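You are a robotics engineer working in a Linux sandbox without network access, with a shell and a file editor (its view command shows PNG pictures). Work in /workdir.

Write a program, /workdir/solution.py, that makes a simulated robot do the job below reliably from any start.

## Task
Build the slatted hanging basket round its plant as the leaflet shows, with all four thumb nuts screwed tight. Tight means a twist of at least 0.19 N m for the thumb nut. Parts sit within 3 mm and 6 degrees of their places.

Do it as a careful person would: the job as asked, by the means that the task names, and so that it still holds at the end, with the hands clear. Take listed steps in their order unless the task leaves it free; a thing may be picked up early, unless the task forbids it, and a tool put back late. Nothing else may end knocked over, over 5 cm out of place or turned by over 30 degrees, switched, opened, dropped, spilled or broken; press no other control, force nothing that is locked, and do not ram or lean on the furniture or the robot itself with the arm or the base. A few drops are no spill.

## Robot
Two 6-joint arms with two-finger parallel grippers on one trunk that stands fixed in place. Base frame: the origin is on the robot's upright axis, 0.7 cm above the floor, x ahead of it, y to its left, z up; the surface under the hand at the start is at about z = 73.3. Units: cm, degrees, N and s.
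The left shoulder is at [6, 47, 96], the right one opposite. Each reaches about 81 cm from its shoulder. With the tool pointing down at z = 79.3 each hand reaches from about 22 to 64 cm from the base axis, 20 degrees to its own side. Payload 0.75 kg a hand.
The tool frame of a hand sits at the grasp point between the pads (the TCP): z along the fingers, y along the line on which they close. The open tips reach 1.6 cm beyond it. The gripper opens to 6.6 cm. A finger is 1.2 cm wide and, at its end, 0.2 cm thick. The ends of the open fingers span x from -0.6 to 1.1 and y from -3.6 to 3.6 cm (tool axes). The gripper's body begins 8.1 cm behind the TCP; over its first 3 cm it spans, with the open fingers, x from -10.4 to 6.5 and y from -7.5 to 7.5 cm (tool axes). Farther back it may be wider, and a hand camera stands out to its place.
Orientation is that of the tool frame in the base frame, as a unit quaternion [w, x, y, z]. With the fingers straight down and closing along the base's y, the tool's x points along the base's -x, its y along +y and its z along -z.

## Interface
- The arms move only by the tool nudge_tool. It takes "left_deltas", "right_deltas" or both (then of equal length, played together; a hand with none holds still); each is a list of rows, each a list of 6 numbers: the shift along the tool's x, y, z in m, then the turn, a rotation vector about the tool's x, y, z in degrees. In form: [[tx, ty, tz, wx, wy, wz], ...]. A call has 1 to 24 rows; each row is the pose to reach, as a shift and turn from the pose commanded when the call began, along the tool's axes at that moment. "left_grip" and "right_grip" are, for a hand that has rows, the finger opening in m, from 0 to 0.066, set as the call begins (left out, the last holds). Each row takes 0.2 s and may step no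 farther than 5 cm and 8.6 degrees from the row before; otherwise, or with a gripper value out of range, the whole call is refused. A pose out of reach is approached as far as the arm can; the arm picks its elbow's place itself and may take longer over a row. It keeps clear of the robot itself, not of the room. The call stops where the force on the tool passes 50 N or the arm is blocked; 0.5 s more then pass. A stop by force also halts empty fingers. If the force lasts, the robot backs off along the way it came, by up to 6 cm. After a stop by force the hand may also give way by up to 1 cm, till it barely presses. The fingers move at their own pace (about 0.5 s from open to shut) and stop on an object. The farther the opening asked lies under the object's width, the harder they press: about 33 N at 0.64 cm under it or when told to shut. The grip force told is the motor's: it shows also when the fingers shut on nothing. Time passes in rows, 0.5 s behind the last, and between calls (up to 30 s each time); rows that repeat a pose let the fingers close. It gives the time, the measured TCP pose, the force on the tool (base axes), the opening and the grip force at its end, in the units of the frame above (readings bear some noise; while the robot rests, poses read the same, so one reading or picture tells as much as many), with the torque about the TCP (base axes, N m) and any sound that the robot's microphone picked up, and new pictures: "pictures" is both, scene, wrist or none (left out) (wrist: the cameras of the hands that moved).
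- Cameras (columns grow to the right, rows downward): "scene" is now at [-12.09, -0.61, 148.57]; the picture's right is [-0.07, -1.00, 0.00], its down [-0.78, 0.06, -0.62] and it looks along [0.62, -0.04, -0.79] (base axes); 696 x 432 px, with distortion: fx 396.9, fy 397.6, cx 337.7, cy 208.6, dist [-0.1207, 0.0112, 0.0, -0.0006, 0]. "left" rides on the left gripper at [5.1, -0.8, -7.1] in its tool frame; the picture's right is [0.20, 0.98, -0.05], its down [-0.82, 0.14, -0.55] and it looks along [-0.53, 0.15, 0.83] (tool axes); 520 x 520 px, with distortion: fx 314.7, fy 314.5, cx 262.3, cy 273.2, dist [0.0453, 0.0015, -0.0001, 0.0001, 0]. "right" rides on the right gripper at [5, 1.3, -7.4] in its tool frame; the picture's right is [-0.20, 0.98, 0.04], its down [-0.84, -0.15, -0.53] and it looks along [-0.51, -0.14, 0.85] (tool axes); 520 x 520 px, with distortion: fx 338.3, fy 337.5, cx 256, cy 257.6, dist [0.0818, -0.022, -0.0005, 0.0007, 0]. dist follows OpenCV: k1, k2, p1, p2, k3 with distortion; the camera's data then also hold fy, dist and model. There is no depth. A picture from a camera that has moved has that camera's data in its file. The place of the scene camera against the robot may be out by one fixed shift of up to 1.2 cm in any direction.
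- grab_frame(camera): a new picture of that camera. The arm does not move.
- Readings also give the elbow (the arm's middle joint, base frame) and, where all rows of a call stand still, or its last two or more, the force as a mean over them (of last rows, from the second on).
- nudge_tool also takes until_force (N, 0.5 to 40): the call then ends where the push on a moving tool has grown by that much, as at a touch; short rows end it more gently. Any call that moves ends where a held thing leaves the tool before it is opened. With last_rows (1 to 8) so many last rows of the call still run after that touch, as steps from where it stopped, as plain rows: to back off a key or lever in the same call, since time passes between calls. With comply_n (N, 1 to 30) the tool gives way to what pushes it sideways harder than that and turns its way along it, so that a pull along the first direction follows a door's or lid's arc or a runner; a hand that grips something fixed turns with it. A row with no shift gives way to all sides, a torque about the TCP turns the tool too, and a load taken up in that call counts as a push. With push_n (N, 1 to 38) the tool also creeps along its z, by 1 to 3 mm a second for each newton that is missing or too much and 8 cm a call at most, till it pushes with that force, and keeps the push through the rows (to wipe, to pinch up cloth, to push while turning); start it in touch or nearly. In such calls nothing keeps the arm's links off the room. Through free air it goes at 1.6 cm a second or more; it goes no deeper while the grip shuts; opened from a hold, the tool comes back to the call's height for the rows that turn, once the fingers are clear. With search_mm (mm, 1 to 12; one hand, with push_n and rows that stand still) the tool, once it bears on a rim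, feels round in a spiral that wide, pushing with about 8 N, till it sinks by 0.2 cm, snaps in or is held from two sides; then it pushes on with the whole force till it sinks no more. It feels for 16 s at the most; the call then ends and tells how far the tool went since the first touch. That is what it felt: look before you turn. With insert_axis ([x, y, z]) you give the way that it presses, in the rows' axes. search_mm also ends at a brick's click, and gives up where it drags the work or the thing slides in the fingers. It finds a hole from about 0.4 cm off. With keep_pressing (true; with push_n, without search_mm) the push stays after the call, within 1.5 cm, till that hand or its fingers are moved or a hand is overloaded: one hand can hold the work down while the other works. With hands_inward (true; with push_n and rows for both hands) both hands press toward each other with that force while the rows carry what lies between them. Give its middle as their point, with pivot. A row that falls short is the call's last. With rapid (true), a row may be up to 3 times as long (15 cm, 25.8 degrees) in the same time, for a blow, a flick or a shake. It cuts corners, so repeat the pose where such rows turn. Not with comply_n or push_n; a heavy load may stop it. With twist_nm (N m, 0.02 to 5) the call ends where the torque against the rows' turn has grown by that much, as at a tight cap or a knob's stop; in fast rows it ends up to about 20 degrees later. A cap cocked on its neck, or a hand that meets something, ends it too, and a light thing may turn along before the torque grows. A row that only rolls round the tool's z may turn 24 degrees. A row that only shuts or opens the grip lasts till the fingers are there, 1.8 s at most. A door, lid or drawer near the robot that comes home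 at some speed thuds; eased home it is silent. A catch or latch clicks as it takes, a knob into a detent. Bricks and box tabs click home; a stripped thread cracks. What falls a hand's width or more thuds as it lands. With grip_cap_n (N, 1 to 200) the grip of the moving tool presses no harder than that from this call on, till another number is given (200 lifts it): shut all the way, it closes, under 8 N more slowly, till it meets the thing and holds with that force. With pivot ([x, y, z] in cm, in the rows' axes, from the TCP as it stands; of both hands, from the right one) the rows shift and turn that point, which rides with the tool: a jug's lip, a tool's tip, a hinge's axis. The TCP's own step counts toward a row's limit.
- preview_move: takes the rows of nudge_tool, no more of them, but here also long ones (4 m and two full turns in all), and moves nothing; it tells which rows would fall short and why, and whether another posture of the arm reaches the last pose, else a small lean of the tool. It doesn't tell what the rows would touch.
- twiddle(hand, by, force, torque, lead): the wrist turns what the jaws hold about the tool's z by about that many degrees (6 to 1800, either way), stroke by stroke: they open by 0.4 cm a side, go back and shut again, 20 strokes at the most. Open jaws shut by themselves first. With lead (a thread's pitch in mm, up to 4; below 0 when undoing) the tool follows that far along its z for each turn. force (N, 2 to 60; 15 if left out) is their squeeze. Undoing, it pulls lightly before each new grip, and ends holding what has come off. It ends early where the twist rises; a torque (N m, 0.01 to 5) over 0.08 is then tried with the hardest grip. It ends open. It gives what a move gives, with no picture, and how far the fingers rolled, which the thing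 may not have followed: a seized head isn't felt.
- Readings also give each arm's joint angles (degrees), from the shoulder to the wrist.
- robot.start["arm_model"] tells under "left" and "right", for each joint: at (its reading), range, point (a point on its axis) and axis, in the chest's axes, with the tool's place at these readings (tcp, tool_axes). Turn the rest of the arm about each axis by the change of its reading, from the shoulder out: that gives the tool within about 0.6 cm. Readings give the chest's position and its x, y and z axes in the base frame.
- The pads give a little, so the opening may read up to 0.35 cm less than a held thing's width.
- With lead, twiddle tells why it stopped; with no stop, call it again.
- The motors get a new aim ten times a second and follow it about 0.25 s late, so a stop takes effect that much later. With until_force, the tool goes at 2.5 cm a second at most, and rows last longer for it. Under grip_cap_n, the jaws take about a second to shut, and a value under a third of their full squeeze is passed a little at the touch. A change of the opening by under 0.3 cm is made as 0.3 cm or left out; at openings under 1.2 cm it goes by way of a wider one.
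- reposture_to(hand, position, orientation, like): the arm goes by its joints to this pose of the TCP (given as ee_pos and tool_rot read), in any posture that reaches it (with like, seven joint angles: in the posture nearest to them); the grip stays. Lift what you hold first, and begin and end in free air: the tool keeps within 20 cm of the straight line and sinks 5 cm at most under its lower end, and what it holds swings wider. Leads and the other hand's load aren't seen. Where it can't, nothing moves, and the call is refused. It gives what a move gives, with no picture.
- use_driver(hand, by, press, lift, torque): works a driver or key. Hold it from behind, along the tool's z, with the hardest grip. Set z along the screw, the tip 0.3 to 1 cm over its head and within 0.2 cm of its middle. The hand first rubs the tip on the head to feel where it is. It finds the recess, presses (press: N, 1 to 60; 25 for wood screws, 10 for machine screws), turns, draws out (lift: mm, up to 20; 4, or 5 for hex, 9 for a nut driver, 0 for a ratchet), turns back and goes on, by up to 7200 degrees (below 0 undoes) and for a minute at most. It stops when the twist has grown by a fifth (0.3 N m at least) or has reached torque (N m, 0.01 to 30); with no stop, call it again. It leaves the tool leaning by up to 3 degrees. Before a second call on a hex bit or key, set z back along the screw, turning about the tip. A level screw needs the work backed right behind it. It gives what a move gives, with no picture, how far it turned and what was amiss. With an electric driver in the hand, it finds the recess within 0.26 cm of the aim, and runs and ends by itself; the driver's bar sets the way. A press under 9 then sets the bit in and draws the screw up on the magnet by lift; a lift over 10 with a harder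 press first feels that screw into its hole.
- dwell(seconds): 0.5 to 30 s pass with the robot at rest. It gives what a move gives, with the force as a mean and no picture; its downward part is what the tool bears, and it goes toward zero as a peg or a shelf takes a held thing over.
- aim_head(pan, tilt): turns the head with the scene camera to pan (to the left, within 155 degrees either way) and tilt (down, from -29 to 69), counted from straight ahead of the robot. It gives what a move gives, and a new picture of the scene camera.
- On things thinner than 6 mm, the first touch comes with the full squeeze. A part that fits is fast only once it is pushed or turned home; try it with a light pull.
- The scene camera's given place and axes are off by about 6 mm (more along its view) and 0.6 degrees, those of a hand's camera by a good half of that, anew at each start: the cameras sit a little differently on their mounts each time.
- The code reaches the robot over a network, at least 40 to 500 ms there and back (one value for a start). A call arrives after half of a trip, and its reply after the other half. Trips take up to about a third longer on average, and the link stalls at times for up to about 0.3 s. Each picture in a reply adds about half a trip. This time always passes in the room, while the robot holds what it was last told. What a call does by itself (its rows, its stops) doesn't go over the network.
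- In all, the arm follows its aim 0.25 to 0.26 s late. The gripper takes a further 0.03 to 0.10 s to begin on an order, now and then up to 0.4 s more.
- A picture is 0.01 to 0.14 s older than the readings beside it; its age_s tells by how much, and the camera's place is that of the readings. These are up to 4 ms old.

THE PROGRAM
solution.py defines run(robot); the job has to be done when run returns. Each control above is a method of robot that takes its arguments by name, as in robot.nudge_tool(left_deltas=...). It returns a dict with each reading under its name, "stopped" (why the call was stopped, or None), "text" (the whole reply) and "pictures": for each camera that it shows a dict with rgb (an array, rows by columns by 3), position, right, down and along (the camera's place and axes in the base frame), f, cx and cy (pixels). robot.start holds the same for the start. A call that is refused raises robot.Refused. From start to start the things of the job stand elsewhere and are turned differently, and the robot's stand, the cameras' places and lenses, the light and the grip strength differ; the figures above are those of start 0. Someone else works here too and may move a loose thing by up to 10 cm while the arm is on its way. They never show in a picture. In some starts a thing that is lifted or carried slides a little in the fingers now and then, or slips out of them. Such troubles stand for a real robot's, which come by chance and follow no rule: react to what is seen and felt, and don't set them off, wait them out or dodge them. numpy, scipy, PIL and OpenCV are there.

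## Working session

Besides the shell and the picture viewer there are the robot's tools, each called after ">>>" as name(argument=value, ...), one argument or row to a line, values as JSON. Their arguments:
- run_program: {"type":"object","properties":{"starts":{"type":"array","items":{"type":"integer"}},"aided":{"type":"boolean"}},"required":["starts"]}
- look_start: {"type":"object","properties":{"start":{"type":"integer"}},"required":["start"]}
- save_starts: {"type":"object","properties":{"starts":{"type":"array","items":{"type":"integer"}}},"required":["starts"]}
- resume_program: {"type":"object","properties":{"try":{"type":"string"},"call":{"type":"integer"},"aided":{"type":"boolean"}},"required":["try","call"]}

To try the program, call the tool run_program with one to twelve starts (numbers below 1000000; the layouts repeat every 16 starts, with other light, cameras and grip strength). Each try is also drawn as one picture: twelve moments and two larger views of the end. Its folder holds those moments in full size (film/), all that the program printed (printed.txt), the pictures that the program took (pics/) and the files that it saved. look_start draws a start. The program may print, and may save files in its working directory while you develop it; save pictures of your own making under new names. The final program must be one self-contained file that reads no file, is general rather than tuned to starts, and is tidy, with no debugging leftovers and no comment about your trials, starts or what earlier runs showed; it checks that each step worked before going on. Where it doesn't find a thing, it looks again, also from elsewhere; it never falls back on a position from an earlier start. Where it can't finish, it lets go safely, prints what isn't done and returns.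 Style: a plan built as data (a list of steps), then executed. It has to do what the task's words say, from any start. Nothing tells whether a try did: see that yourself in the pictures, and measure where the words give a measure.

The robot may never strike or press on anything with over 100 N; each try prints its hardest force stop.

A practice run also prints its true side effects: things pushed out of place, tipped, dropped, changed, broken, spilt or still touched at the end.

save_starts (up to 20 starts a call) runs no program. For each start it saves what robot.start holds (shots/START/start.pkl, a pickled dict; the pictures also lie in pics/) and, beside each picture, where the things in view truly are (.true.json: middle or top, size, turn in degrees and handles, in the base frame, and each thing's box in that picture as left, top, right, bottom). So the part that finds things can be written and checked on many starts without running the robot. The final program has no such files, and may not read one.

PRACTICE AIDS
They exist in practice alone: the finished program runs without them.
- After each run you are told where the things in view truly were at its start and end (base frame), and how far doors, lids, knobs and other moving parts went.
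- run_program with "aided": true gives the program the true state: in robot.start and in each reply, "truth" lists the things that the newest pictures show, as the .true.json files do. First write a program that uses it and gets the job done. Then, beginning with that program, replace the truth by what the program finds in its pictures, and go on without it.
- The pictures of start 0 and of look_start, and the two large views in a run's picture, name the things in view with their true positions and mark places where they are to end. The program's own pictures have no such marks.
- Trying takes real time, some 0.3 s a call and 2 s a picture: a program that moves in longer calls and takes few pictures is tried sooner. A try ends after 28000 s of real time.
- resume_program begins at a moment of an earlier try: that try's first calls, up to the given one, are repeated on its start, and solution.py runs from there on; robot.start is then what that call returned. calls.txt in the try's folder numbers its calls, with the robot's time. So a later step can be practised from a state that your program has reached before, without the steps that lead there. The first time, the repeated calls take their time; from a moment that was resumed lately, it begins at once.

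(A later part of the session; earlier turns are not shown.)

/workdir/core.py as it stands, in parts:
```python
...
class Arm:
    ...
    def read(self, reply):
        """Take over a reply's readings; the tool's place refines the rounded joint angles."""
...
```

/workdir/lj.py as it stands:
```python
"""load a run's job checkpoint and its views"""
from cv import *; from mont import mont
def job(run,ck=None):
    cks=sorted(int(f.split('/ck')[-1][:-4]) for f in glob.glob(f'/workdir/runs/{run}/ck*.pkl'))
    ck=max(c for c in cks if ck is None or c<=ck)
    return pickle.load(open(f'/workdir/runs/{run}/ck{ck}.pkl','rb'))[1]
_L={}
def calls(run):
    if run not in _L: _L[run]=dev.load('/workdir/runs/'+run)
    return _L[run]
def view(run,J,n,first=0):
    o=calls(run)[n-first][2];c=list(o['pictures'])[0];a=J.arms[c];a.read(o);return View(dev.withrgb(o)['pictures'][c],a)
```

View /workdir/tmp/m.jpg

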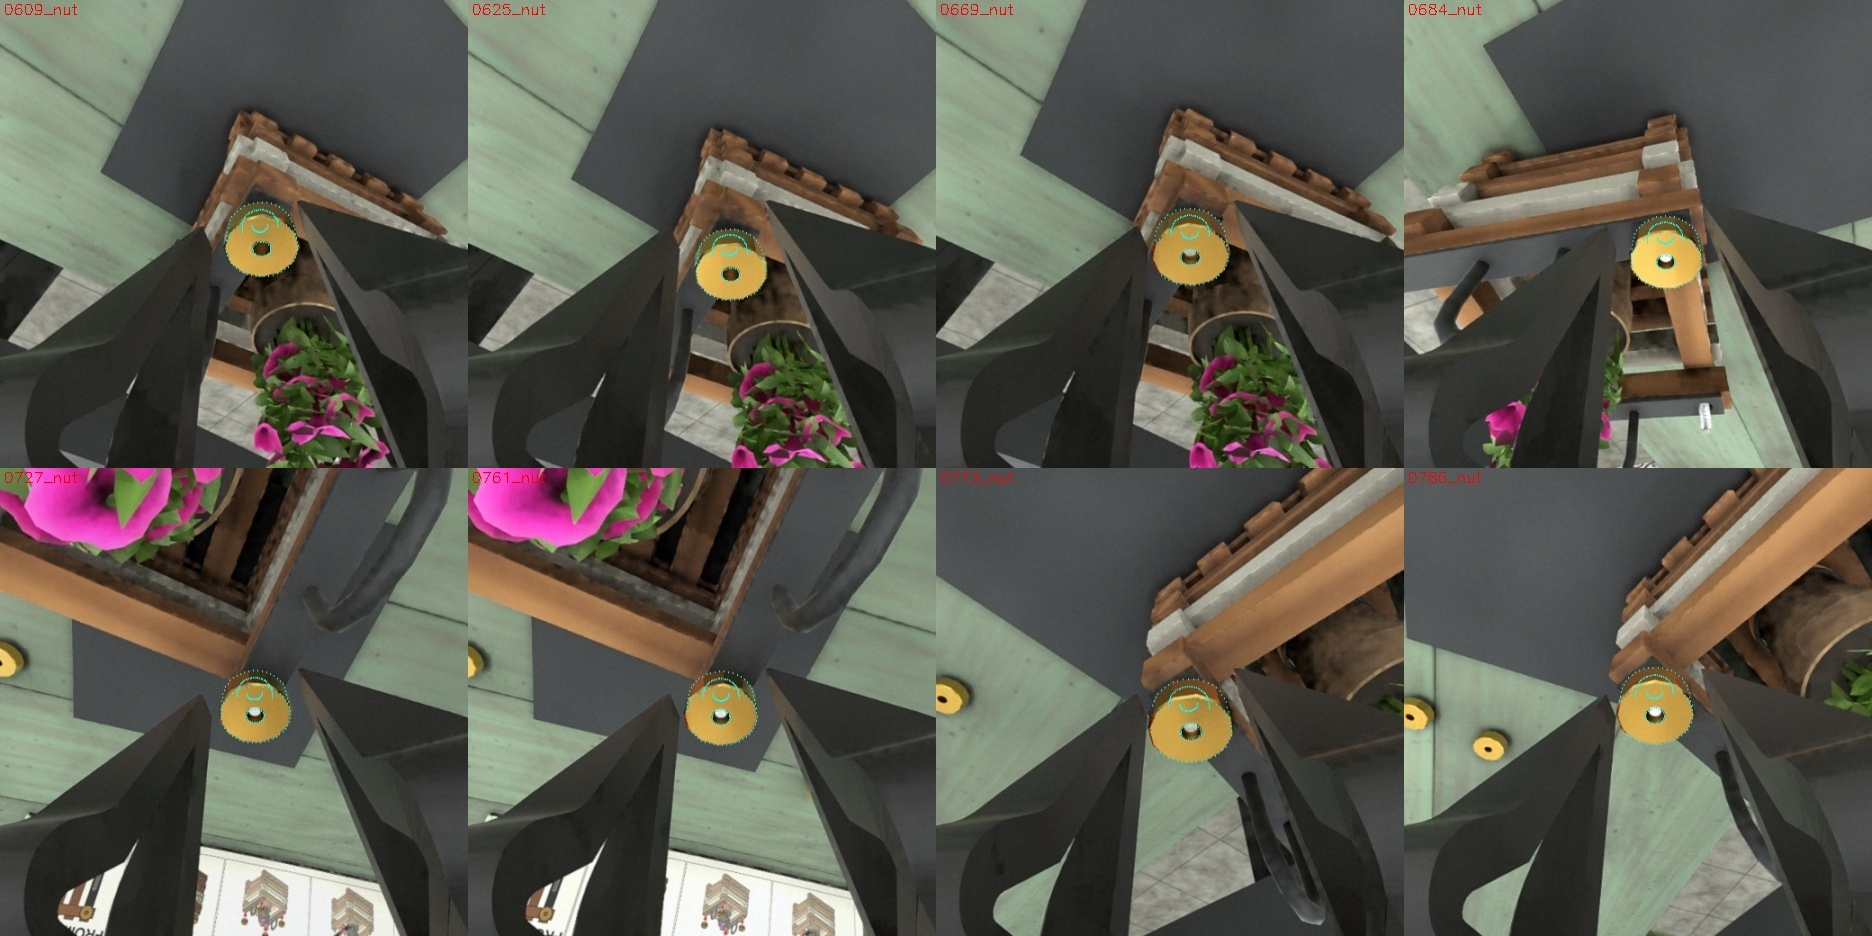

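```bash
cd /workdir && cat src/40_parts.py
```

```text
# ---------------------------------------------------------------- the kit

# Sizes at scale 1. A part's frame lies in the middle of its underside, with x along its length.
SIZE = {"brown": (15, 1.8, 1.6), "white": (15, 1.8, 1.6), "strap": (14, 1.8, 0.3),
        "nut": (2.46, 2.46, 1.58), "plant": (5.6, 5.6, 8.8), "floor": (15, 15, 2.6), "rods": (12, 12, 13.7)}
NAMES = {"brown": "a brown slat", "white": "a white slat", "strap": "a strap", "nut": "a nut",
         "plant": "the plant", "floor": "the basket's floor"}
SLATS = ("brown", "white")
# The tilts at which a fallen part may lie, each with the tilt at which it is set down to right it.
TOPPLED = {"brown": {90: 40}, "white": {90: 40}, "strap": {99: 22}, "nut": {180: 98, 90: 10}}
ROD = 6.0                 # rods and holes stand this far from the middle
ROD_TOP = 13.7
RING_RADIUS, RING_TOP = 2.55, 3.6
LOOP_LEG, LOOP_TOP, WIRE = 1.8, 4.8, 0.5
HUB_RADIUS, HUB_TOP = 0.68, 0.48
PLANT_TOP, POT_FOOT = 17.0, 2.19
BOARDS = (-6, -3, 0, 3, 6)
CORNERS = np.array([[1, 1, 0], [-1, 1, 0], [-1, -1, 0], [1, -1, 0]]) * ROD

# The room that things take up, as rounded prisms: x, y, half length, half width, radius, foot, top.
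RODS = [(x, y, 0, 0, 0.3, 2.6, ROD_TOP) for x, y, _ in CORNERS]
PRISMS = {"brown": [(0, 0, 7.4, 0.8, 0.1, 0, 1.6)], "white": [(0, 0, 7.4, 0.8, 0.1, 0, 1.6)],
          "strap": [(0, 0, 6.9, 0.8, 0.1, 0, 0.3), (0, 0, 1.8, 0, 0.25, 0, 3.6), (0, 0, 1.2, 0, 0.25, 0, LOOP_TOP)],
          "nut": [(0, 0, 0, 0, HUB_RADIUS, 0, HUB_TOP), (0, 0, 0, 0, 1.25, HUB_TOP, 1.58)],
          "plant": [(0, 0, 0, 0, 2.4, 0, 4), (0, 0, 0, 0, 2.8, 4, PLANT_TOP)],
          "floor": [(0, 0, 7.4, 7.4, 0.1, 0, 2.6), (0, 0, 0, 0, RING_RADIUS, 0, RING_TOP), *RODS],
          "rods": RODS,
          "basket": [(0, 0, 7.4, 7.4, 1, 0, ROD_TOP + 0.5), (0, 0, 0, 0, 3.8, 0, 3 + PLANT_TOP),
                     (0, 0, 1.8, ROD, 1.2, 0, 12.2 + LOOP_TOP)]}


def block(length, width, low, high, x=0.0, y=0.0):
    return np.array([CORNERS / ROD * [length / 2, width / 2, 0] * full + [x, y, z]
                     for full, z in ((0, low), (1, low), (1, high), (0, high))])


def turned(profile, x=0.0, count=24):
    return np.array([circle(radius, z, count) + [x, 0, 0] for radius, z in profile])


def edges_of(rings, step):
    """Points on the edges of a surface given as rings of corners: place, direction and both faces' normals."""
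    after = np.roll(rings, -1, 1)
    faces = unit(np.cross(after[1:] - rings[:-1], rings[1:] - after[:-1]))
    edges = np.vstack([np.stack([rings[1:-1], after[1:-1], faces[:-1], faces[1:]], 2).reshape(-1, 4, 3),
                       np.stack([rings[:-1], rings[1:], faces, np.roll(faces, 1, 1)], 2).reshape(-1, 4, 3)])
    points = []
    for start, end, one, other in edges[np.sum(edges[:, 2] * edges[:, 3], 1) < 0.999]:
        count = int(np.ceil(np.sqrt(norm(end - start) / step) * 1.5 - 0.6))
        points += [[start + (end - start) * (k + 0.5) / count, unit(end - start), one, other] for k in range(count)]
    return np.array(points)


@cache
def model_edges(kind):
    length, width, height = SIZE[kind]
    if kind == "floor":
        points = np.vstack([edges_of(block(length, 1.8, height / 2, height, y=y)[1:], 0.25) for y in BOARDS])
        return points[norm(points[:, 0, :2]) > 3.6]
    if kind == "rods":
        rod = turned([*((0.3, z) for z in (2.6, 5.8, 9, 11, 12.2, 13, ROD_TOP - 0.07)), (0.23, ROD_TOP), (0, ROD_TOP)])
        return np.vstack([edges_of(rod + corner, 0.03) for corner in CORNERS])
    if kind == "nut":
        head = [(0, HUB_TOP), (length / 2, HUB_TOP), (length / 2, height), (0.31, height), (0.31, height - 0.03)]
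        hub = [(0.31, 0.03), (0.31, 0), (HUB_RADIUS, 0), (HUB_RADIUS, HUB_TOP)]
        return np.vstack([edges_of(turned(head), 0.15), edges_of(turned(hub), 0.05)])
    if kind == "plant":
        rim = [(2.8, 6.71), (2.82, height), (2.62, height), (2.62, height - 0.01)]
        return edges_of(turned([(0, 0), (POT_FOOT, 0), (2.72, 6.7), *rim], count=36), 0.1)
    edges = [edges_of(block(length, width, 0, height), 0.04)]
    bore = [(0.6, height), (0.5, height), (0.37, height - 0.17), (0.37, height - 0.2)]
    if kind == "strap":
        bore = [(0.6, height), (0.38, height), (0.38, height - 0.03)]
        wire, bend = circle(WIRE / 2, 0, 18) - [LOOP_LEG, 0, 0], LOOP_TOP - LOOP_LEG - WIRE / 2
        arch = [wire @ rot_y(angle).T + UP * bend for angle in range(0, 181, 15)]
        edges.append(edges_of(np.array([wire + UP * height, *arch, arch[-1] + UP * (height - bend)]), 0.08))
    return np.vstack(edges + [edges_of(turned(bore, x), 0.2) for x in (-ROD, ROD)])


@dataclass(eq=False)
class Part:
    kind: str
    pose: Pose
    scale: float
    built: bool = False
    view: View = None       # the close view that it was last measured in

    @property
    def size(self):
        return np.array(SIZE[self.kind]) * self.scale

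    def at(self, points):
        """Where points of the scale-1 model are."""
        return self.pose(np.asarray(points, float) * self.scale)

    def varied(self, change):
        """A copy, shifted and turned in its own axes and scaled (seven numbers)."""
        return replace(self, pose=self.pose.nudged(change), scale=self.scale * (1 + change[6]))

    @property
    def tilt(self):
        """Which way it lies: 0 if it is upright, else one of the tilts in TOPPLED."""
        angle = np.degrees(np.arccos(np.clip(self.pose.R[2, 2], -1, 1)))
        return min((0, *TOPPLED.get(self.kind, ())), key=lambda tilt: abs(tilt - angle))

    @property
    def foot(self):
        """The place under its middle."""
        return np.r_[self.pose(UP * self.size[2] / 2)[:2], self.skin()[:, 2].min()]

    def lying(self, foot, yaw, tilt):
        """A copy that lies at this place, tilted about its length."""
        moved = replace(self, pose=Pose(foot, rot_z(yaw) @ rot_x(tilt)))
        return replace(self, pose=moved.pose.shifted(foot - moved.foot))

    @property
    def grasps(self):
        return fallen_grasps(self.kind, self.scale, self.tilt) if self.tilt else grasps_of(self.kind, self.scale)

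    def skin(self):
        return self.at(model_skin(self.kind))


@cache
def model_skin(kind):
    """Points all over a part's surface."""
    return np.vstack([box_points((x - a - r, x + a + r), (y - b - r, y + b + r), (low, high), 1.2) if a else
                      np.vstack([circle(r, z, int(3 + 3 * r)) + [x, y, 0] for z in np.linspace(low, high, 8)])
                      for x, y, a, b, r, low, high in PRISMS[kind]])


@dataclass(eq=False)
class Grasp:
    tool: Pose              # in the part's frame
    width: float
    opening: float
    approach: float         # length of the straight way in, along the fingers
    cost: float
    builds: bool            # whether the part can be built in with it or, if it has fallen over, righted


ROLLS = (0, -12, 12, -24, 24, -32, 32)      # sideways leans of the hand, for what lies far off


def grasp_at(contact, width, play, sole, yaw, lean, roll=0, cost=0.0, builds=False, approach=3.0, beyond=1.8):
    """A grasp at a point of a part, with the fingertips staying above the height of sole."""
    turn = rot_z(yaw) @ rot_x(roll) @ rot_y(-lean) @ FINGERS_DOWN
    opening = min(width + 2 * play, WIDE_OPEN)
    room = contact[2] - sole - 0.65 * abs(turn[2, 0]) - (opening / 2 + 0.2) * abs(turn[2, 1])
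    beyond = min(beyond, room / -turn[2, 2])
    return Grasp(Pose(contact + turn[:, 2] * (beyond - FINGERTIP), turn), width, opening, approach,
                 cost + abs(lean) / 30 + abs(roll) / 8, builds)


@cache
def grasps_of(kind, scale):
    """The ways to take an upright part, the best first."""
    def point(x, y, z):
        return np.array([x, y, z]) * scale

    width = SIZE[kind][1] * scale
    if kind in SLATS:
        grasps = [grasp_at(rot_z(yaw) @ point(x, 0, 0.9), width, 0.5 if roll else 0.7, 0.15 if roll else 0.35,
                           yaw, lean, roll, cost=-min(lean, 8) / 15, builds=x == -4.3 and not roll and lean <= 32)
                  for yaw in (0, 180) for x in (-4.3, 0, 4.3) for lean in (-20, -10, 0, 8, 16, 24, 32, 42)
                  for roll in ROLLS]
    elif kind == "strap":
        leans = (-20, -10, 0, 10, 20, 30, 40, 48)
        grasps = [grasp_at(point(0, 0, 4.3), WIRE * scale, 0.5, 1.0, yaw, lean, roll, builds=not roll and lean <= 20)
                  for yaw in (0, 180) for lean in leans for roll in (0, -12, 12, -24, 24)]
        grasps += [grasp_at(point(0, 0, 2.6), (2 * LOOP_LEG + WIRE) * scale, 0.9, 1.0, yaw + skew, lean,
                            cost=0.5 + abs(skew) / 10, approach=4.5)
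                   for yaw in (-90, 90) for skew in (0, -15, 15) for lean in leans]
        grasps += [grasp_at(point(x, 0, 2.0), WIRE * scale, 0.45, 0.6, yaw + skew, lean,
                            cost=3 + abs(skew) / 40, beyond=0.9)
                   for x in (-LOOP_LEG, LOOP_LEG) for yaw in (-90, 90)
                   for skew in range(-40, 41, 10) for lean in (40, 48)]
    elif kind == "nut":
        grasps = [grasp_at(point(0, 0, 1.05), width, 0.7, 0.45 - abs(lean) / 250, yaw, lean, builds=not lean)
                  for yaw in range(0, 360, 15) for lean in (-30, -15, 0, 12, 22, 32, 42)]
        grasps += [grasp_at(point(0, 0, 1.15), width, 0.7, 0, yaw, lean, cost=1, beyond=0.45)
                   for yaw in range(0, 360, 10) for lean in (44, 50)]
    elif kind == "plant":
        grasps = [grasp_at(point(0, 0, 8.0), width, 1.0, 0, yaw, lean, builds=True, approach=6.5, beyond=1.3)
                  for yaw in range(0, 360, 10) for lean in (42, 50, 60)]
    else:
        grasps = [grasp_at(point(0, 0, 3.2), 2 * RING_RADIUS * scale, 1.0, 2.8 * scale, yaw, lean, approach=4.5)
                  for yaw in range(0, 360, 15) for lean in (-8, 0, 8, 16)]
        grasps += [grasp_at(point(x, y, 11.5), 0.6 * scale, 0.8, 0, yaw, lean, cost=5, approach=5.5, beyond=2.2)
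                   for x, y, _ in CORNERS for yaw in range(0, 360, 20) for lean in (0, 15, 25)]
    return sorted(grasps, key=lambda grasp: grasp.cost)


@cache
def fallen_grasps(kind, scale, tilt):
    """The ways to take a part that has fallen over."""
    part = Part(kind, Pose(), scale).lying(np.zeros(3), 0, tilt)
    _, width, height = part.size
    grasps = []
    if kind not in SLATS:
        level = 2.2 if kind == "strap" else 0.8 if tilt == 180 else 1.05
        across = (2 * LOOP_LEG + WIRE) * scale if kind == "strap" else width
        grasps += [grasp_at(part.at(UP * level), across, 0.7, 0.25 + lean / 250, yaw, lean,
                            builds=(yaw, lean) == (270, -45), beyond=0.6)
                   for yaw in (range(0, 360, 30) if tilt == 180 else (90, 270)) for lean in (0, 15, -22, 30, -45)]
    if kind != "nut":
        grasps += [grasp_at(np.array([x, 0, 1.35]) * scale, height, 0.5, 0, yaw, lean, roll, cost=abs(x) / 2,
                            builds=kind in SLATS and not roll, beyond=0.45 + abs(roll) / 80)
                   for roll in ROLLS for x in (0, -4.3, 4.3) for yaw in (0, 180) for lean in (0, 15, -15, 30)]
    return [replace(grasp, tool=part.pose.inverse @ grasp.tool) for grasp in grasps]
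```

```bash
cd /workdir && diff src_030/85_build.py src/85_build.py | head -150; diff src_030/20_arm.py src/20_arm.py; diff src_030/40_parts.py src/40_parts.py
```

```text
7a8
> NUT_ON_ROD = (0.07, 0.07, 0.4, 0, 0, 0, 0)     # spread of a nut about its seat
57a59,61
>     def clear_of_rods(self, tool):
>         return tool.raised(max(2.5, self.bench.floor.at(UP * ROD_TOP)[2] + 3 - tool.p[2]))
> 
93c97
<                 arm.slide(self.over(seat, min(drop + 0.15, top - 0.9)), step=0.8, hold=1, learn=False)
---
>                 arm.slide(self.over(seat, min(drop + 0.15, top - 0.9)), step=0.8, hold=1, learn=False, until_force=25)
96,97c100
<                 clear = self.bench.floor.at(UP * ROD_TOP)[2] + 3
<                 return arm.slide(arm.pose.raised(max(2.5, clear - arm.pose.p[2])), step=1.5)
---
>                 return arm.slide(self.clear_of_rods(arm.pose), step=1.5)
123c126,140
<         """See that a part sits in its seat, if need be from several sides."""
---
>         """See that a part sits in its seat; free it if it hangs on its rods."""
>         for _ in range(3):
>             measured = self.measure_built(part)
>             if self.sits(measured, part):
>                 return
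>             if part.kind != "plant":
>                 self.unwedge(measured, part.pose)
>         raise Setback(f"{NAMES[part.kind]} doesn't sit in its seat")
> 
>     @staticmethod
>     def sits(measured, part):
>         return np.abs(measured.skin() - part.skin())[:, 2].max() < 0.55
> 
>     def measure_built(self, part):
>         """A built-in part as it is seen, from several sides unless it plainly sits in its seat."""
124a142,147
> 
>         def fit(height):
>             guess = replace(part, pose=part.pose.raised(height))
>             edges = self.bench.edges_in_sight(guess, model_edges(part.kind), views, part)
>             return fit_edges(guess, views, (0.06, 0.06, 0.4, 0.5, 2, 0.4, 0), edges)
> 
128,129c151
<             edges = self.bench.edges_in_sight(part, model_edges(part.kind), views)
<             measured, share = fit_edges(part, views, (0.06, 0.06, 0.4, 0.5, 2, 0.4, 0), edges)
---
>             measured, share = fit(0)
131,132c153,154
<             if share > 0.55 and np.abs(measured.skin() - part.skin())[:, 2].max() < 0.55:
<                 return
---
>             if share > 0.55 and self.sits(measured, part):
>                 return measured
134c156,181
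<         raise Setback(f"{NAMES[part.kind]} doesn't sit in its seat")
---
>         heights = np.arange(0, self.bench.floor.at(UP * ROD_TOP)[2] - part.pose.p[2], 0.7)
>         measured, share = max(map(fit, heights), key=lambda found: found[1])
>         dev.fit("hangs", part, measured, share, views[-1])  # DEV
>         if share < 0.5:
>             raise Setback(f"{NAMES[part.kind]} isn't to be seen in its seat")
>         return measured
> 
>     def unwedge(self, part, seat):
>         """Bring one end of a part that hangs askew on its rods level with the other, so that it slides on."""
>         arm, ways = self.arm, self.planner.takes(self.arm, part, [grasp for grasp in part.grasps if grasp.builds])
>         if not ways:
>             raise Setback(f"{NAMES[part.kind]} hangs on its rods where the hand can't get at it")
>         self.grasp = ways[0][1]
>         tool, other_end = part.pose @ self.grasp.tool, self.grasp.tool.p * [-1.4, 0, 0]
>         self.travel(self.clear_of_rods(tool).raised(6), grip=self.grasp.opening)
>         arm.slide(tool.raised(2), step=1.2, hold=1)
>         arm.settle(tool.raised(2), 0.15, slack=0.4, tries=3)
>         arm.slide(tool, step=0.8, hold=1)
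>         arm.settle(tool, 0.08, tries=4)
>         arm.rest(2, grip=0)
>         self.check_grip(part)
>         level = seat.raised(part.pose(other_end)[2] - seat(other_end)[2])
>         arm.slide(level @ self.grasp.tool, step=0.3, hold=1, learn=False)
>         dev.log("levelled", arm.pose.p - (level @ self.grasp.tool).p, arm.force)  # DEV
>         self.release()
>         arm.slide(self.clear_of_rods(arm.pose), step=1.5)
165c212,213
<             if floor.pose.inverse(arm.pose(self.hold.p))[2] < seat.p[2] + top - 0.28:
---
>             off = floor.pose.inverse(arm.pose(self.hold.p)) - seat.p
>             if off[2] < top - 0.28 and norm(off[:2]) < 0.3:
176a225
>         self.grasp = replace(nut.grasps[0], opening=opening)
180,181c229,233
<             self.measure_basket([self.view_basket(turn),
<                                  self.travel(Pose(nut.pose(grip + 3 * UP), turn), grip=opening, look=True)])
---
>             views = [self.view_basket(turn), self.travel(Pose(nut.pose(grip + 3 * UP), turn), grip=opening, look=True)]
>             self.measure_basket(views)
>             if fit_edges(nut, views, NUT_ON_ROD)[1] < 0.45:
>                 nut.built = False
>                 raise Setback("a nut has come off its rod")
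191a244
>             self.check_grip(nut)
226c279
<         measured, share = fit_edges(nut, [view], (0.03, 0.03, 0.4, 0, 0, 0, 0))
---
>         measured, share = fit_edges(nut, [view], NUT_ON_ROD)
228c281
<         if share < 0.4:
---
>         if share < 0.45:
68,69c68,69
<         profile = [(0, 0), (POT_FOOT, 0), (2.72, 6.7), (2.8, 6.71), (2.82, height), (2.62, height), (2.62, height - 0.01)]
<         return edges_of(turned(profile, count=36), 0.1)
---
>         rim = [(2.8, 6.71), (2.82, height), (2.62, height), (2.62, height - 0.01)]
>         return edges_of(turned([(0, 0), (POT_FOOT, 0), (2.72, 6.7), *rim], count=36), 0.1)
176c176,177
<                    for x in (-LOOP_LEG, LOOP_LEG) for yaw in (-90, 90) for skew in range(-40, 41, 10) for lean in (40, 48)]
---
>                    for x in (-LOOP_LEG, LOOP_LEG) for yaw in (-90, 90)
>                    for skew in range(-40, 41, 10) for lean in (40, 48)]
200c201,202
<         level, across = (2.2, (2 * LOOP_LEG + WIRE) * scale) if kind == "strap" else (0.8 if tilt == 180 else 1.05, width)
---
>         level = 2.2 if kind == "strap" else 0.8 if tilt == 180 else 1.05
>         across = (2 * LOOP_LEG + WIRE) * scale if kind == "strap" else width
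```

```bash
cd /workdir && cat > t31.py <<'E'
import sys,re,glob
for f in sorted(sum((glob.glob(f'runs/{r}_*/log.txt') for r in sys.argv[1:]),[])):
    L=open(f).read().split('\n');out=[];cur=None
    sc=[l for l in L if '] bench' in l][0].split()[3];b=[l for l in L if 'SITE' in l][0].split()[2]
    for l in L:
        if 'screw nut' in l: cur=[];out.append(cur)
        elif 'STEP' in l: cur=None
        elif cur is not None:
            if 'stroke' in l:
                t=[float(x) for x in re.search(r'stroke \[(.*?)\]',l).group(1).split()]
                if t and max(t)>.11: cur.append('('+' '.join(f'{x*100:.0f}' for x in t if x>.08)+')')
            elif '] basket' in l and cur: cur.append(f"{float(l.split('[')[-1].strip(']').split()[-1]):.0f}°")
            elif 'SETBACK' in l: cur.append('X')
    if out: print(f.split('/')[1],sc,b,' | '.join(''.join(c) for c in out))
E
python t31.py 023 030 034
```

```text
023_start64 0.93 left (18 18 25)-0°(19 11 33 31)-5° | (25 21 19)-2°X-0°-0°0°(38 19)-9° | (18 22 29 32 34)0° | (29 19)-2°(32 34)-1°
023_start65 1.08 right (22 16)-2°(23 28 36)-2° | (25)-0°(27 38)-1° | (51 56)0° | (28 39)0°
023_start66 1.06 left (10 19 27 32 48)-1° | (19 30 44)-1° | (15 15 25 28 46)0° | (15 22 36 37)0°
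023_start68 1.05 right (9 20 20 28 47)0° | (9 55)-0° | (10 13 47)-0° | (13)1°-0°-0°(12 52)0°
023_start71 0.95 right (29 19)0°(12)-0°(17 31 15 41 50)-17° | (9 35 29)-1° | (30 16)-0°(15 34 43)-0° | (13)-1°-0°-1°-1°-0°(10 23 16)-0°(23 14)-0°(38 49)0°
023_start72 0.94 right (20 26 19 26)-1°(17 34 38)-0° | (24 29 42)0° | (26 11 14 28 40)0° | (19 22 29)-1°(19 36 46)-0°
023_start73 1.03 right (10 35 45)0° | (12 41 45)0° | (27 38)-2° | (31 47)-0°
023_start74 0.99 right (20 17 32 39)-0° | (22 26 43)0° | (12 16 22 22)0°(13 37 42)-0° | (19 18)-0°XX-0°0°0°(43 17 36 11)-17°
023_start75 1.08 right (28)0°(32 34)-0° | (14 18)-0°(31 23)-1° | (9 18)-1°(33 38)-0° | (14 22 27 41)1°
023_start76 0.97 right (15 23 26 22 38 43)-0° | (17 19 34 14 35 45)0° | (22 25 24 46)-1° | (10 47 46)-0°
023_start77 1.03 right (35 23 11)-1° | (43 37)-0° | (44 39)-0° | (44 32)-1°
023_start79 0.94 right (32 18 26 45)-0° | (12)-0°(20 13 36 25 16)-2° | (18)1°(44 43)-0° | (13 18)1°(22 20 30 34)0°
030_start101 0.99 right (11 13 46 59)-0° | (25 25 36 45)-0° | (9 13 55)-0° | (13)-1°-0°-0°-0°-0°(41 57)-0°
030_start102 0.94 right (29 34)0° | (14)1°(41 50)-1° | (28 45)0° | (20 25 35 39)-1°
030_start80 0.93 left (46 37)-2° | (26 27 33 45)-10°
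030_start82 1.05 left (23 31 31 42)-0° | (20 28 30)-2° | (15 22 32 43)-0° | (11 21)1°(40 36)-0°
030_start83 0.95 right (27 38)-0° | (28 31 44)-0° | (28)0°(18 32 43)-0° | (40 45)0°
030_start85 0.98 right (12 37)-0°(27 14 36 37)-6° | X-0°-0°-53°X-1°X-1°X-1°X
030_start86 0.94 right (36 35)0°
030_start87 0.95 right (29)0°0°(40 28)-0° | (22 21)-0°(26 34 31)-2° | (27 24)0°0°(28 18 12 40 24)-1° | (18)-2°(29)-3°(16 28 38)-3°
030_start91 1.08 right (38 20 41 57)-0° | (50 31)-0° | (18 22 38 45)-0° | (21 34 47)-0°
030_start94 0.98 right (24 28 36)-0° | (23 30 44)-0° | (23 25 41)0° | (25 25 35 44)1°
034_start113 1.08 right (44 53)-0° | (54 64)-0° | (52 49)-0° | (25 63)-4°
034_start116 1.05 right (17 23 35 44)-0° | (19 25 25)-1°(22 35 41)-0° | (17)0°(36 36)-10° | (12)0°(39 42)-0°
034_start117 0.99 right (17 21 30 36)-0° | (26 34 24 44)1° | (24 36 37)-0° | (11 42 29)-1°
034_start120 0.94 right (9 20)-21°X-0°-0°0°X0°0°(18)-7°(24 25)-12°(18 31 12 22 22 20 20 23)-64°(34 30)-30°
034_start121 1.04 right X1°0°-1°X-0°X-0°0°0°(36)-1°0°(22 19 15 16 17 14 18 13 13 11 11 12 15)1°X-0°-0°X
034_start122 0.99 right (9 27 35)-17° | (10 36 47)-17° | (27 36)-0° | (10 44 47)-7°
034_start124 0.97 right (15 27 38)-0° | (14 25 33 47)-0° | (13 52)-0° | (14 17 30 43)-0°
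034_start125 1.04 right X-2°-0°(53 34)0° | (9 46 52)-0° | (9 38 37)0° | (40 44)-1°
034_start127 0.94 right (15)-0°(31 31)0° | (29 24)-0° | (28 9 30)1°(43 46)1° | (34)-0°(21)0°(45 31)0°
034_start131 0.96 right (24 26 9 25)-0°X0°0°0°(29)-0°X-3°-0°(13 22 27)-31°(10 36 27)-26° | (19 12)-1°(18 26 34 39)-0° | (12 21)-2°(33 20 28 28 15 23 29)-3° | (23 21)0°(42 41)-0°
034_start85 0.98 right (9 13)0°(33 24 28)-9° | (31)-0°X1°0°(23)0°(20 35 25)0° | (27 31 15)-2° | (29)-1°(36 39)-1°
```

```bash
cd /workdir && grep -l "twist_nm" -r --include=*.py . | head; grep -n "twist_nm" *.py | head; ls runs | head -80 | tr '\n' ' '; python - <<'E'
from lj import *
import glob,os
for f in sorted(glob.glob('runs/*/rec.pkl')):
    r=f.split('/')[1]
    if int(r[:3])>22: continue
    try: C=calls(r)
    except Exception as e: print(r,e);continue
    k=[(n,kw['twist_nm'],o['stopped']) for n,(nm,kw,o) in enumerate(C) if 'twist_nm' in kw]
    t=[(n,kw,o['text'][:200]) for n,(nm,kw,o) in enumerate(C) if nm=='twiddle']
    if k or t: print(r,[(a,b,(c or '')[:150]) for a,b,c in k][:20],t[:3])
E
```

```text
./tmp/src_014/85_build.py
002_start1 003_start0 005_start0 006_start5 007_start0 007_start1 007_start5 008_start11 008_start13 008_start18 008_start19 008_start20 008_start22 008_start23 008_start26 008_start28 008_start30 008_start8 008_start9 009_start19 010_start19 011_start19 012_start19 012_start22 012_start30 012_start5 013_start19 013_start22 013_start30 013_start5 014_start19 014_start22 014_start30 014_start5 015_start22 016_start22 017_start22 018_start22 019_start22 020_start22 021_start22 022_start0 023_start64 023_start65 023_start66 023_start68 023_start71 023_start72 023_start73 023_start74 023_start75 023_start76 023_start77 023_start79 024_start0 024_start13 024_start9 025_start0 026_start0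 027_start9 028_start9 029_start74 030_start101 030_start102 030_start110 030_start80 030_start82 030_start83 030_start85 030_start86 030_start87 030_start91 030_start94 030_start99 031_start86 032_start99 033_start85 033_start86 034_start112 034_start113 011_start19 [] [(16, {'hand': 'right', 'by': 720, 'force': 20, 'lead': 1.0, 'torque': 0.25}, 'clock: 195.0\nleft_ee_pos: [29.8, 59.73, 104.07]\nleft_tool_rot: [-0.065, -0.242, 0.968, -0.016]\nleft_force: [0.5, 0.0, -1.7]\nleft_mean force: [0.32, 0.11, -2.78]\nleft_ft_torque: [0.08, -0.1, 0.0]\nleft_'), (18, {'hand': 'right', 'by': 1800, 'force': 20, 'lead': 1.0, 'torque': 0.25}, 'clock: 260.0\nleft_ee_pos: [29.84, 59.75, 104.09]\nleft_tool_rot: [-0.065, -0.242, 0.968, -0.016]\nleft_force: [0.1, -0.3, -2.1]\nleft_mean force: [0.78, 0.13, -2.53]\nleft_ft_torque: [0.04, -0.08, -0.01]\n')]
014_start19 [(590, 0.3, ''), (592, 0.3, ''), (594, 0.3, ''), (596, 0.3, ''), (600, 0.3, ''), (602, 0.3, 'stopped in row 6 (right hand): the torque grew by the amount asked; the commanded pose is now the measured one'), (630, 0.3, ''), (632, 0.3, ''), (637, 0.3, ''), (640, 0.3, ''), (644, 0.3, ''), (649, 0.3, 'stopped in row 6 (right hand): the torque grew by the amount asked; the commanded pose is now the measured one'), (687, 0.3, ''), (689, 0.3, ''), (694, 0.3, ''), (699, 0.3, ''), (701, 0.3, ''), (703, 0.3, 'stopped in row 6 (right hand): the torque grew by the amount asked; the commanded pose is now the measured one'), (744, 0.3, ''), (748, 0.3, '')] []
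014_start22 [(606, 0.3, '')] []
014_start30 [(538, 0.3, ''), (540, 0.3, ''), (543, 0.3, ''), (548, 0.3, ''), (551, 0.3, ''), (556, 0.3, ''), (558, 0.3, 'stopped in row 6 (right hand): the torque grew by the amount asked; the commanded pose is now the measured one'), (604, 0.3, ''), (607, 0.3, ''), (611, 0.3, ''), (616, 0.3, ''), (619, 0.3, ''), (622, 0.3, ''), (627, 0.3, '')] []
014_start5 [(579, 0.3, ''), (583, 0.3, ''), (588, 0.3, ''), (590, 0.3, ''), (595, 0.3, ''), (600, 0.3, ''), (605, 0.3, 'stopped in row 15 (right hand): the torque grew by the amount asked; the commanded pose is now the measured one')] []
```

```bash
cd /workdir && cat src/70_choose.py; grep -h SITE runs/03[04]_*/log.txt runs/023_*/log.txt
```

```text
# ---------------------------------------------------------------- choosing grasps and places

SITE_ROOM = 9.5            # half the width of the square that is cleared for the floor


def seat_of(kind, layer, side):
    """Where a part belongs in the floor's frame, at scale 1. Layers count from the floor, whose boards run along x."""
    height = SIZE["floor"][2] + min(layer, 6) * SIZE["brown"][2]
    if kind == "plant":
        return Pose(UP * height)
    if kind == "nut":
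        return Pose(CORNERS[side] + UP * (height + SIZE["strap"][2]))
    turn = rot_z(90 if kind in SLATS and layer % 2 == 0 else 0)
    return Pose(turn @ [0, side * ROD, height], turn)


def seat_poses(floor, kind, seat):
    """The poses in which a part sits in its seat, one for each way round."""
    step = {"plant": 10, "nut": 15}.get(kind, 180)
    return [floor.pose @ Pose(seat.p * floor.scale, seat.R @ rot_z(yaw)) for yaw in range(0, 360, step)]


def rod_height(floor, seat):
    """How far the rods' ends stand above a seat."""
    return (ROD_TOP - seat.p[2]) * floor.scale


class Planner:
    """Chooses which hand takes what, how, and where it is put."""

    def __init__(self, bench, arms):
        self.bench, self.arms = bench, arms
        self.builder = min(arms, key=lambda arm: arm.reach_to(bench.floor.pose.p))
        self.misses = []        # poses of the tool at which it has failed to take something

    def room(self, without=None, adding=()):
        parts = [part for part in self.bench.parts if part is not without]
        return Room(self.bench, parts + list(adding))

    def room_for(self, part):
        """The room for the hand that takes a part."""
        return self.room(part, [replace(part, kind="rods")] * (part.kind == "floor"))

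    def takes(self, arm, part, grasps, most=40):
        """Those of these grasps with which an arm can take a part, as (cost, grasp), the best first."""
        room, ways = self.room_for(part), []
        for grasp in grasps:
            tool = part.pose @ grasp.tool
            if arm.reach_to(tool.p) < 78 and len(ways) < most:
                cost = grasp.cost + room.strain(arm, part.pose, grasp)
                cost += sum(3 * ramp(norm(to_rotvec(miss.R.T @ tool.R)), 70, 0)
                            for miss in self.misses if norm(miss.p - tool.p) < 2)
                if cost < np.inf:
                    ways.append((cost, grasp))
        return sorted(ways, key=lambda way: way[0])

    def fittings(self, floor, kind, seat, room):
        """The grasps with which the builder can bring a part to its seat.

        Each comes with its cost, the part's pose in the seat and how far above it the hand must let go.
        """
        arm, top, ways, tried = self.builder, rod_height(floor, seat), {}, {}
        drops = {"plant": [0], "strap": [0], "nut": [top]}.get(kind, [0, 0.7, 1.4, 2.1, 2.8, 3.5])

        def judge(pose, grasp):
            if arm.solve((pose @ grasp.tool).raised(top + 2.5), margin=3) is None:
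                return np.inf, 0
            costs = ((room.strain(arm, pose.raised(drop), grasp, top - drop + 1, 0.6) + drop, drop) for drop in drops)
            return next((cost for cost in costs if cost[0] < np.inf), (np.inf, 0))

        for grasp in grasps_of(kind, floor.scale):
            for pose in seat_poses(floor, kind, seat) if grasp.builds else ():
                key = tuple(np.round((pose @ grasp.tool)(np.eye(3) * 10).ravel(), 2))
                if key not in tried:
                    tried[key] = judge(pose, grasp)
                if tried[key][0] < ways.get(grasp, [np.inf])[0]:
                    ways[grasp] = (tried[key][0], pose, tried[key][1])
        return ways

    def suits(self, floor, spare=0):
        """Whether the builder could do all the work on the floor where it stands."""
        for tip in floor.at(CORNERS + UP * ROD_TOP):
            facing = rot_z(heading(tip - self.builder.shoulder))
            motors = self.builder.solve(Pose(tip + UP * 3, facing @ FINGERS_DOWN), margin=3)
            if motors is None or motors[2] < 42 + spare:
                return False
        room = Room(self.bench, [floor, Part("plant", floor.pose.raised(floor.size[2]), floor.scale)])
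        return all(self.fittings(floor, "brown", seat_of("brown", layer, side), room)
                   for layer in (0, 1) for side in (-1, 1))

    def within_reach(self, part, among):
        """Whether a hand could take a part if only these things stood round it."""
        room = Room(self.bench, [other for other in among if other is not part])
        return any(room.strain(arm, part.pose, grasp) < np.inf for grasp in part.grasps
                   for arm in self.arms if arm.reach_to(part.pose(grasp.tool.p)) < 78)

    def floor_grasp(self, site, among):
        """The builder's best grasp for carrying the floor to a site among these parts, if it has one."""
        floor = self.bench.floor
        ways = [(grasp.cost, grasp) for grasp in grasps_of("floor", floor.scale)]
        for pose in (floor.pose, site):
            room = Room(self.bench, [*among, Part("rods", pose, floor.scale)])
            ways = [(cost + room.strain(self.builder, pose, grasp), grasp) for cost, grasp in ways if cost < np.inf]
        cost, grasp = min(ways, key=lambda way: way[0], default=(np.inf, None))
        return grasp if cost < np.inf else None

    def choose_site(self):
        """Choose the builder and where it is to build. Returns that pose, and the floor's grasp if it has to move."""
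        bench, floor = self.bench, self.bench.floor
        self.builder = min(self.arms, key=lambda arm: arm.reach_to(floor.pose.p))
        hemmed_in = [part for part in bench.loose()
                     if not self.within_reach(part, [floor]) and self.within_reach(part, [])]
        if not hemmed_in and self.suits(floor) and self._firm_ground(floor.pose.p[None], floor.pose.R)[0]:
            return floor.pose, None
        places = bench.points[::5, ::5].reshape(-1, 3)
        off_reach = np.abs(self.builder.reach_to(places) - 42)
        good = (off_reach < 7) & (bench.look_up(bench.from_tall, places) > 18)
        places, off_reach, sites = places[good], off_reach[good], []
        for turn in range(-45, 46, 15):
            facing = rot_z(floor.pose.yaw + turn)
            cost = norm(places - floor.pose.p) / 8 + abs(turn) / 40 + off_reach / 6
            cost += 3 * ~self._firm_ground(places, facing)
            cost[bench.look_up(bench.from_edge, places) < 13] = np.inf
            for part in bench.loose():
                cost += np.abs(((part.skin() - places[:, None]) @ facing)[..., :2]).max(-1).min(-1) < SITE_ROOM
            sites += [(value, Pose(place, facing)) for value, place in zip(cost, places) if value < np.inf]
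        for _, pose in sorted(sites, key=lambda site: site[0])[:300]:
            there = replace(floor, pose=pose)
            if (self.suits(there, spare=5) and self.floor_grasp(pose, [])
                    and all(self.within_reach(part, [replace(there, scale=floor.scale * 1.15)]) for part in hemmed_in)):
                return pose, self.floor_grasp(pose, [])
        raise Setback("there is no place within reach to build the basket")

    def _firm_ground(self, places, facing):
        """Where the floor wouldn't rock on the mat's edge."""
        corners = places[:, None] + CORNERS * 1.3 * self.bench.floor.scale @ facing.T
        return ((self.bench.look_up(self.bench.from_mat, corners).min(1) > 0)
                | (self.bench.look_up(self.bench.from_mat, places) < -4))

    def in_the_way(self):
        """The parts that have fallen over, lie on the site, or that no hand could take once the basket is built."""
        bench = self.bench
        basket = Part("basket", bench.site, bench.floor.scale)
        for part in sorted(bench.loose(), key=lambda part: part.kind != "plant"):
            near = np.abs(bench.site.inverse(part.skin())[:, :2]).max(1).min()
            if part.tilt or not bench.measured and bench.site is not bench.floor.pose and (
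                    near < SITE_ROOM or part.kind == "plant" and not self.floor_grasp(bench.site, [part])):
                yield part
            elif not self.within_reach(part, [replace(basket, kind="floor") if part.kind == "plant" else basket]):
                yield part

    def free_spots(self, part, arms, tilt):
        """Poses in which a part can be set on the table at this tilt, the handiest for these arms first."""
        bench = self.bench
        room = self.room(part, [Part("basket", bench.site, part.scale)])
        places = bench.points[::6, ::6].reshape(-1, 3)
        places = places[np.max([np.abs(arm.reach_to(places) - 46) for arm in arms], 0) < 22]
        gaps = np.array([room.gaps(row + UP * 0.2) for row in bench.points[::2, ::2]]).repeat(2, 0).repeat(2, 1)
        length, width, _ = part.size
        spots, margin = [], LOOP_TOP if part.kind == "strap" and tilt > 45 else 1.5
        for yaw in range(0, 360, 15) if length > width else range(0, 360, 30):
            spine = places[:, None] + np.linspace(-0.5, 0.5, 9)[:, None] * (length - width) * rot_z(yaw)[:, 0]
            gap = np.minimum(bench.look_up(gaps, spine), bench.look_up(bench.from_edge, spine) - 2).min(1) - width / 2
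            from_mat = bench.look_up(bench.from_mat, spine)
            level = (from_mat.min(1) > width / 2 + 1) | (from_mat.max(1) < -width / 2 - 1) & (part.kind != "strap")
            cost = np.max([np.abs(arm.reach_to(places) - 44) for arm in arms], 0) - 2 * np.minimum(gap, 3.5)
            cost += norm(places - part.pose.p) / 10 + abs(wrap(yaw - part.pose.yaw)) / 90
            cost += np.where(level, 0, 3 if part.kind in SLATS else np.inf)
            cost += 0.5 * np.maximum(0, 19 - norm((places - bench.site.p)[:, :2]))
            cost[gap <= margin] = np.inf
            spots += [(value, place, yaw) for value, place in zip(cost, places) if value < np.inf]
        return (part.lying(place, yaw, tilt).pose for _, place, yaw in sorted(spots, key=lambda spot: spot[0])[:2500])

    def next_move(self, part, wanted):
        """The move (arm, grasp, spot) that rights a fallen part, or else makes it easier to take; if there is one."""
        tipping, room = [grasp for grasp in part.grasps if grasp.builds], self.room(part)
        if part.tilt == 180:        # a nut on its head can be tipped to any side
            part.pose = min((part.pose @ Pose(R=rot_z(spin)) for spin in range(0, 360, 15)), key=lambda pose: min(
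                room.strain(arm, pose, grasp) + (arm is not self.builder) for arm in self.arms for grasp in tipping))
        return (part.tilt and self.shift(part, tipping, TOPPLED[part.kind][part.tilt], wanted)
                or self.shift(part, part.grasps, part.tilt, wanted))

    def shift(self, part, using, tilt, wanted):
        """A move with one of these grasps that sets a part down at a tilt where the builder can go on with it.

        For an upright part, wanted may list the builder's grasps. Failing that, the builder is to get at it in any way.
        """
        ways = {arm: self.takes(arm, part, using, most=24) for arm in self.arms}
        ways = {arm: found for arm, found in ways.items() if found}
        movers = sorted(ways, key=lambda arm: ways[arm][0][0] + 1.5 * (arm is not self.builder))
        now = self.room(part)
        later = self.room(part, [Part("floor" if part.kind == "plant" else "basket", self.bench.site, part.scale)])
        laid = part.lying(part.foot, 0, tilt)
        rested = laid.lying(part.foot, 0, laid.tilt)
        if rested.tilt or not wanted:
            wanted = [grasp for grasp in rested.grasps if grasp.builds]
        for grasps, ease in ((wanted, 2.5 if part.tilt else 1.2), (wanted, 4), (rested.grasps[:60], 4)):
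            for arm in movers:
                for spot in self.free_spots(part, {arm, self.builder}, tilt):
                    rest = spot @ laid.pose.inverse @ rested.pose
                    if any(later.strain(self.builder, rest, grasp, least=0.9) < ease for grasp in grasps):
                        cost, grasp = min(((cost + now.strain(arm, spot, grasp, least=0.5 if tilt else 0.7), grasp)
                                           for cost, grasp in ways[arm]), key=lambda way: way[0])
                        if cost < ways[arm][0][0] + ease:
                            return arm, grasp, spot
        return None
[36] SITE right [ 40.64 -23.09  73.73] [ 40.64 -23.09  73.73] 0.0
[37] SITE right [ 40.88 -17.35  73.17] [ 40.88 -17.35  73.17] 0.0
[37] SITE right [ 48.97 -37.56  74.74] [ 48.97 -37.56  74.74] 0.0
[36] SITE left [48.41 10.23 73.11] [40.5  17.   73.01] -0.0
[110] SITE left [47.61 10.77 73.1 ] [40.5  17.   73.01] 0.0
[36] SITE left [56.45  1.97 73.21] [37.5  14.   73.09] 30.0
[37] SITE right [ 45.05 -27.66  73.57] [ 45.05 -27.66  73.57] 0.0
[37] SITE right [ 40.57 -23.2   73.72] [ 40.57 -23.2   73.72] 0.0
[37] SITE right [ 40.92 -17.38  73.07] [ 40.92 -17.38  73.07] 0.0
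[36] SITE right [44.01 -2.26 74.69] [ 37.5  -13.    74.57] -15.0
[36] SITE right [42.85 -6.43 74.87] [ 46.5  -38.5   74.62] 0.0
[57] SITE right [42.9  -6.42 74.81] [ 46.5  -38.5   74.62] 0.0
[37] SITE right [ 48.96 -37.53  74.71] [ 48.96 -37.53  74.71] 0.0
[37] SITE right [ 45.04 -27.67  73.45] [ 45.04 -27.67  73.45] 0.0
[36] SITE left [42.78  5.78 73.2 ] [34.5  12.5  73.15] 0.0
[37] SITE right [ 43.89 -17.23  73.77] [ 39.   -17.5   73.67] -345.0
[37] SITE right [ 39.28 -37.3   74.62] [ 45.   -38.5   74.57] 0.0
[36] SITE right [ 40.7  -23.11  73.75] [ 40.7  -23.11  73.75] 0.0
[37] SITE right [ 47.62 -15.72  74.79] [ 42.   -19.    74.57] 0.0
[36] SITE right [ 41.88 -12.9   74.6 ] [ 40.5  -16.    74.39] -0.0
[36] SITE right [35.4  -5.07 74.44] [ 40.5  -25.    74.15] 15.0
[36] SITE right [ 43.56 -14.48  73.76] [ 40.5 -16.   73.7] 0.0
[36] SITE right [ 46.34 -17.7   74.29] [ 42.   -17.5   74.24] -0.0
[37] SITE right [ 46.82 -29.17  74.77] [ 46.82 -29.17  74.77] 0.0
[37] SITE right [ 45.09 -27.7   73.46] [ 45.09 -27.7   73.46] 0.0
[37] SITE right [ 40.57 -23.12  73.68] [ 40.57 -23.12  73.68] 0.0
[59] SITE right [ 40.63 -23.13  73.48] [ 40.63 -23.13  73.48] 0.0
[36] SITE left [48.4  10.19 73.12] [40.5  17.   73.04] 0.0
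[109] SITE left [47.67 10.83 73.13] [40.5  17.   73.04] 0.0
[37] SITE right [ 44.05 -17.39  73.88] [ 39.   -20.5   73.77] 0.0
[36] SITE left [54.95  0.42 73.74] [37.5  14.   73.39] 30.0
[37] SITE right [ 39.29 -37.28  74.58] [ 45.   -38.5   74.59] 0.0
[36] SITE right [43.97 -2.27 74.68] [ 37.5  -13.    74.54] -15.0
[37] SITE right [ 47.58 -15.75  74.85] [ 45.   -20.5   74.64] -30.0
[37] SITE right [ 41.93 -12.88  74.67] [ 40.5  -16.    74.44] 0.0
[36] SITE right [35.47 -5.02 74.63] [ 39.   -25.    74.29] 0.0
[36] SITE right [42.74 -6.32 75.01] [ 46.5  -38.5   75.08] 0.0
[103] SITE right [ 46.26 -38.26  75.1 ] [ 46.26 -38.26  75.1 ] 0.0
[129] SITE right [ 46.31 -38.28  74.93] [ 46.31 -38.28  74.93] 0.0
[155] SITE right [ 46.29 -38.31  75.21] [ 46.29 -38.31  75.21] 0.0
[37] SITE right [ 43.56 -14.38  73.91] [ 40.5 -16.   73.9] -0.0
[36] SITE right [ 46.23 -17.62  74.4 ] [ 43.5  -19.    74.38] -15.0
[37] SITE right [ 46.89 -29.15  74.53] [ 46.89 -29.15  74.53] 0.0
```

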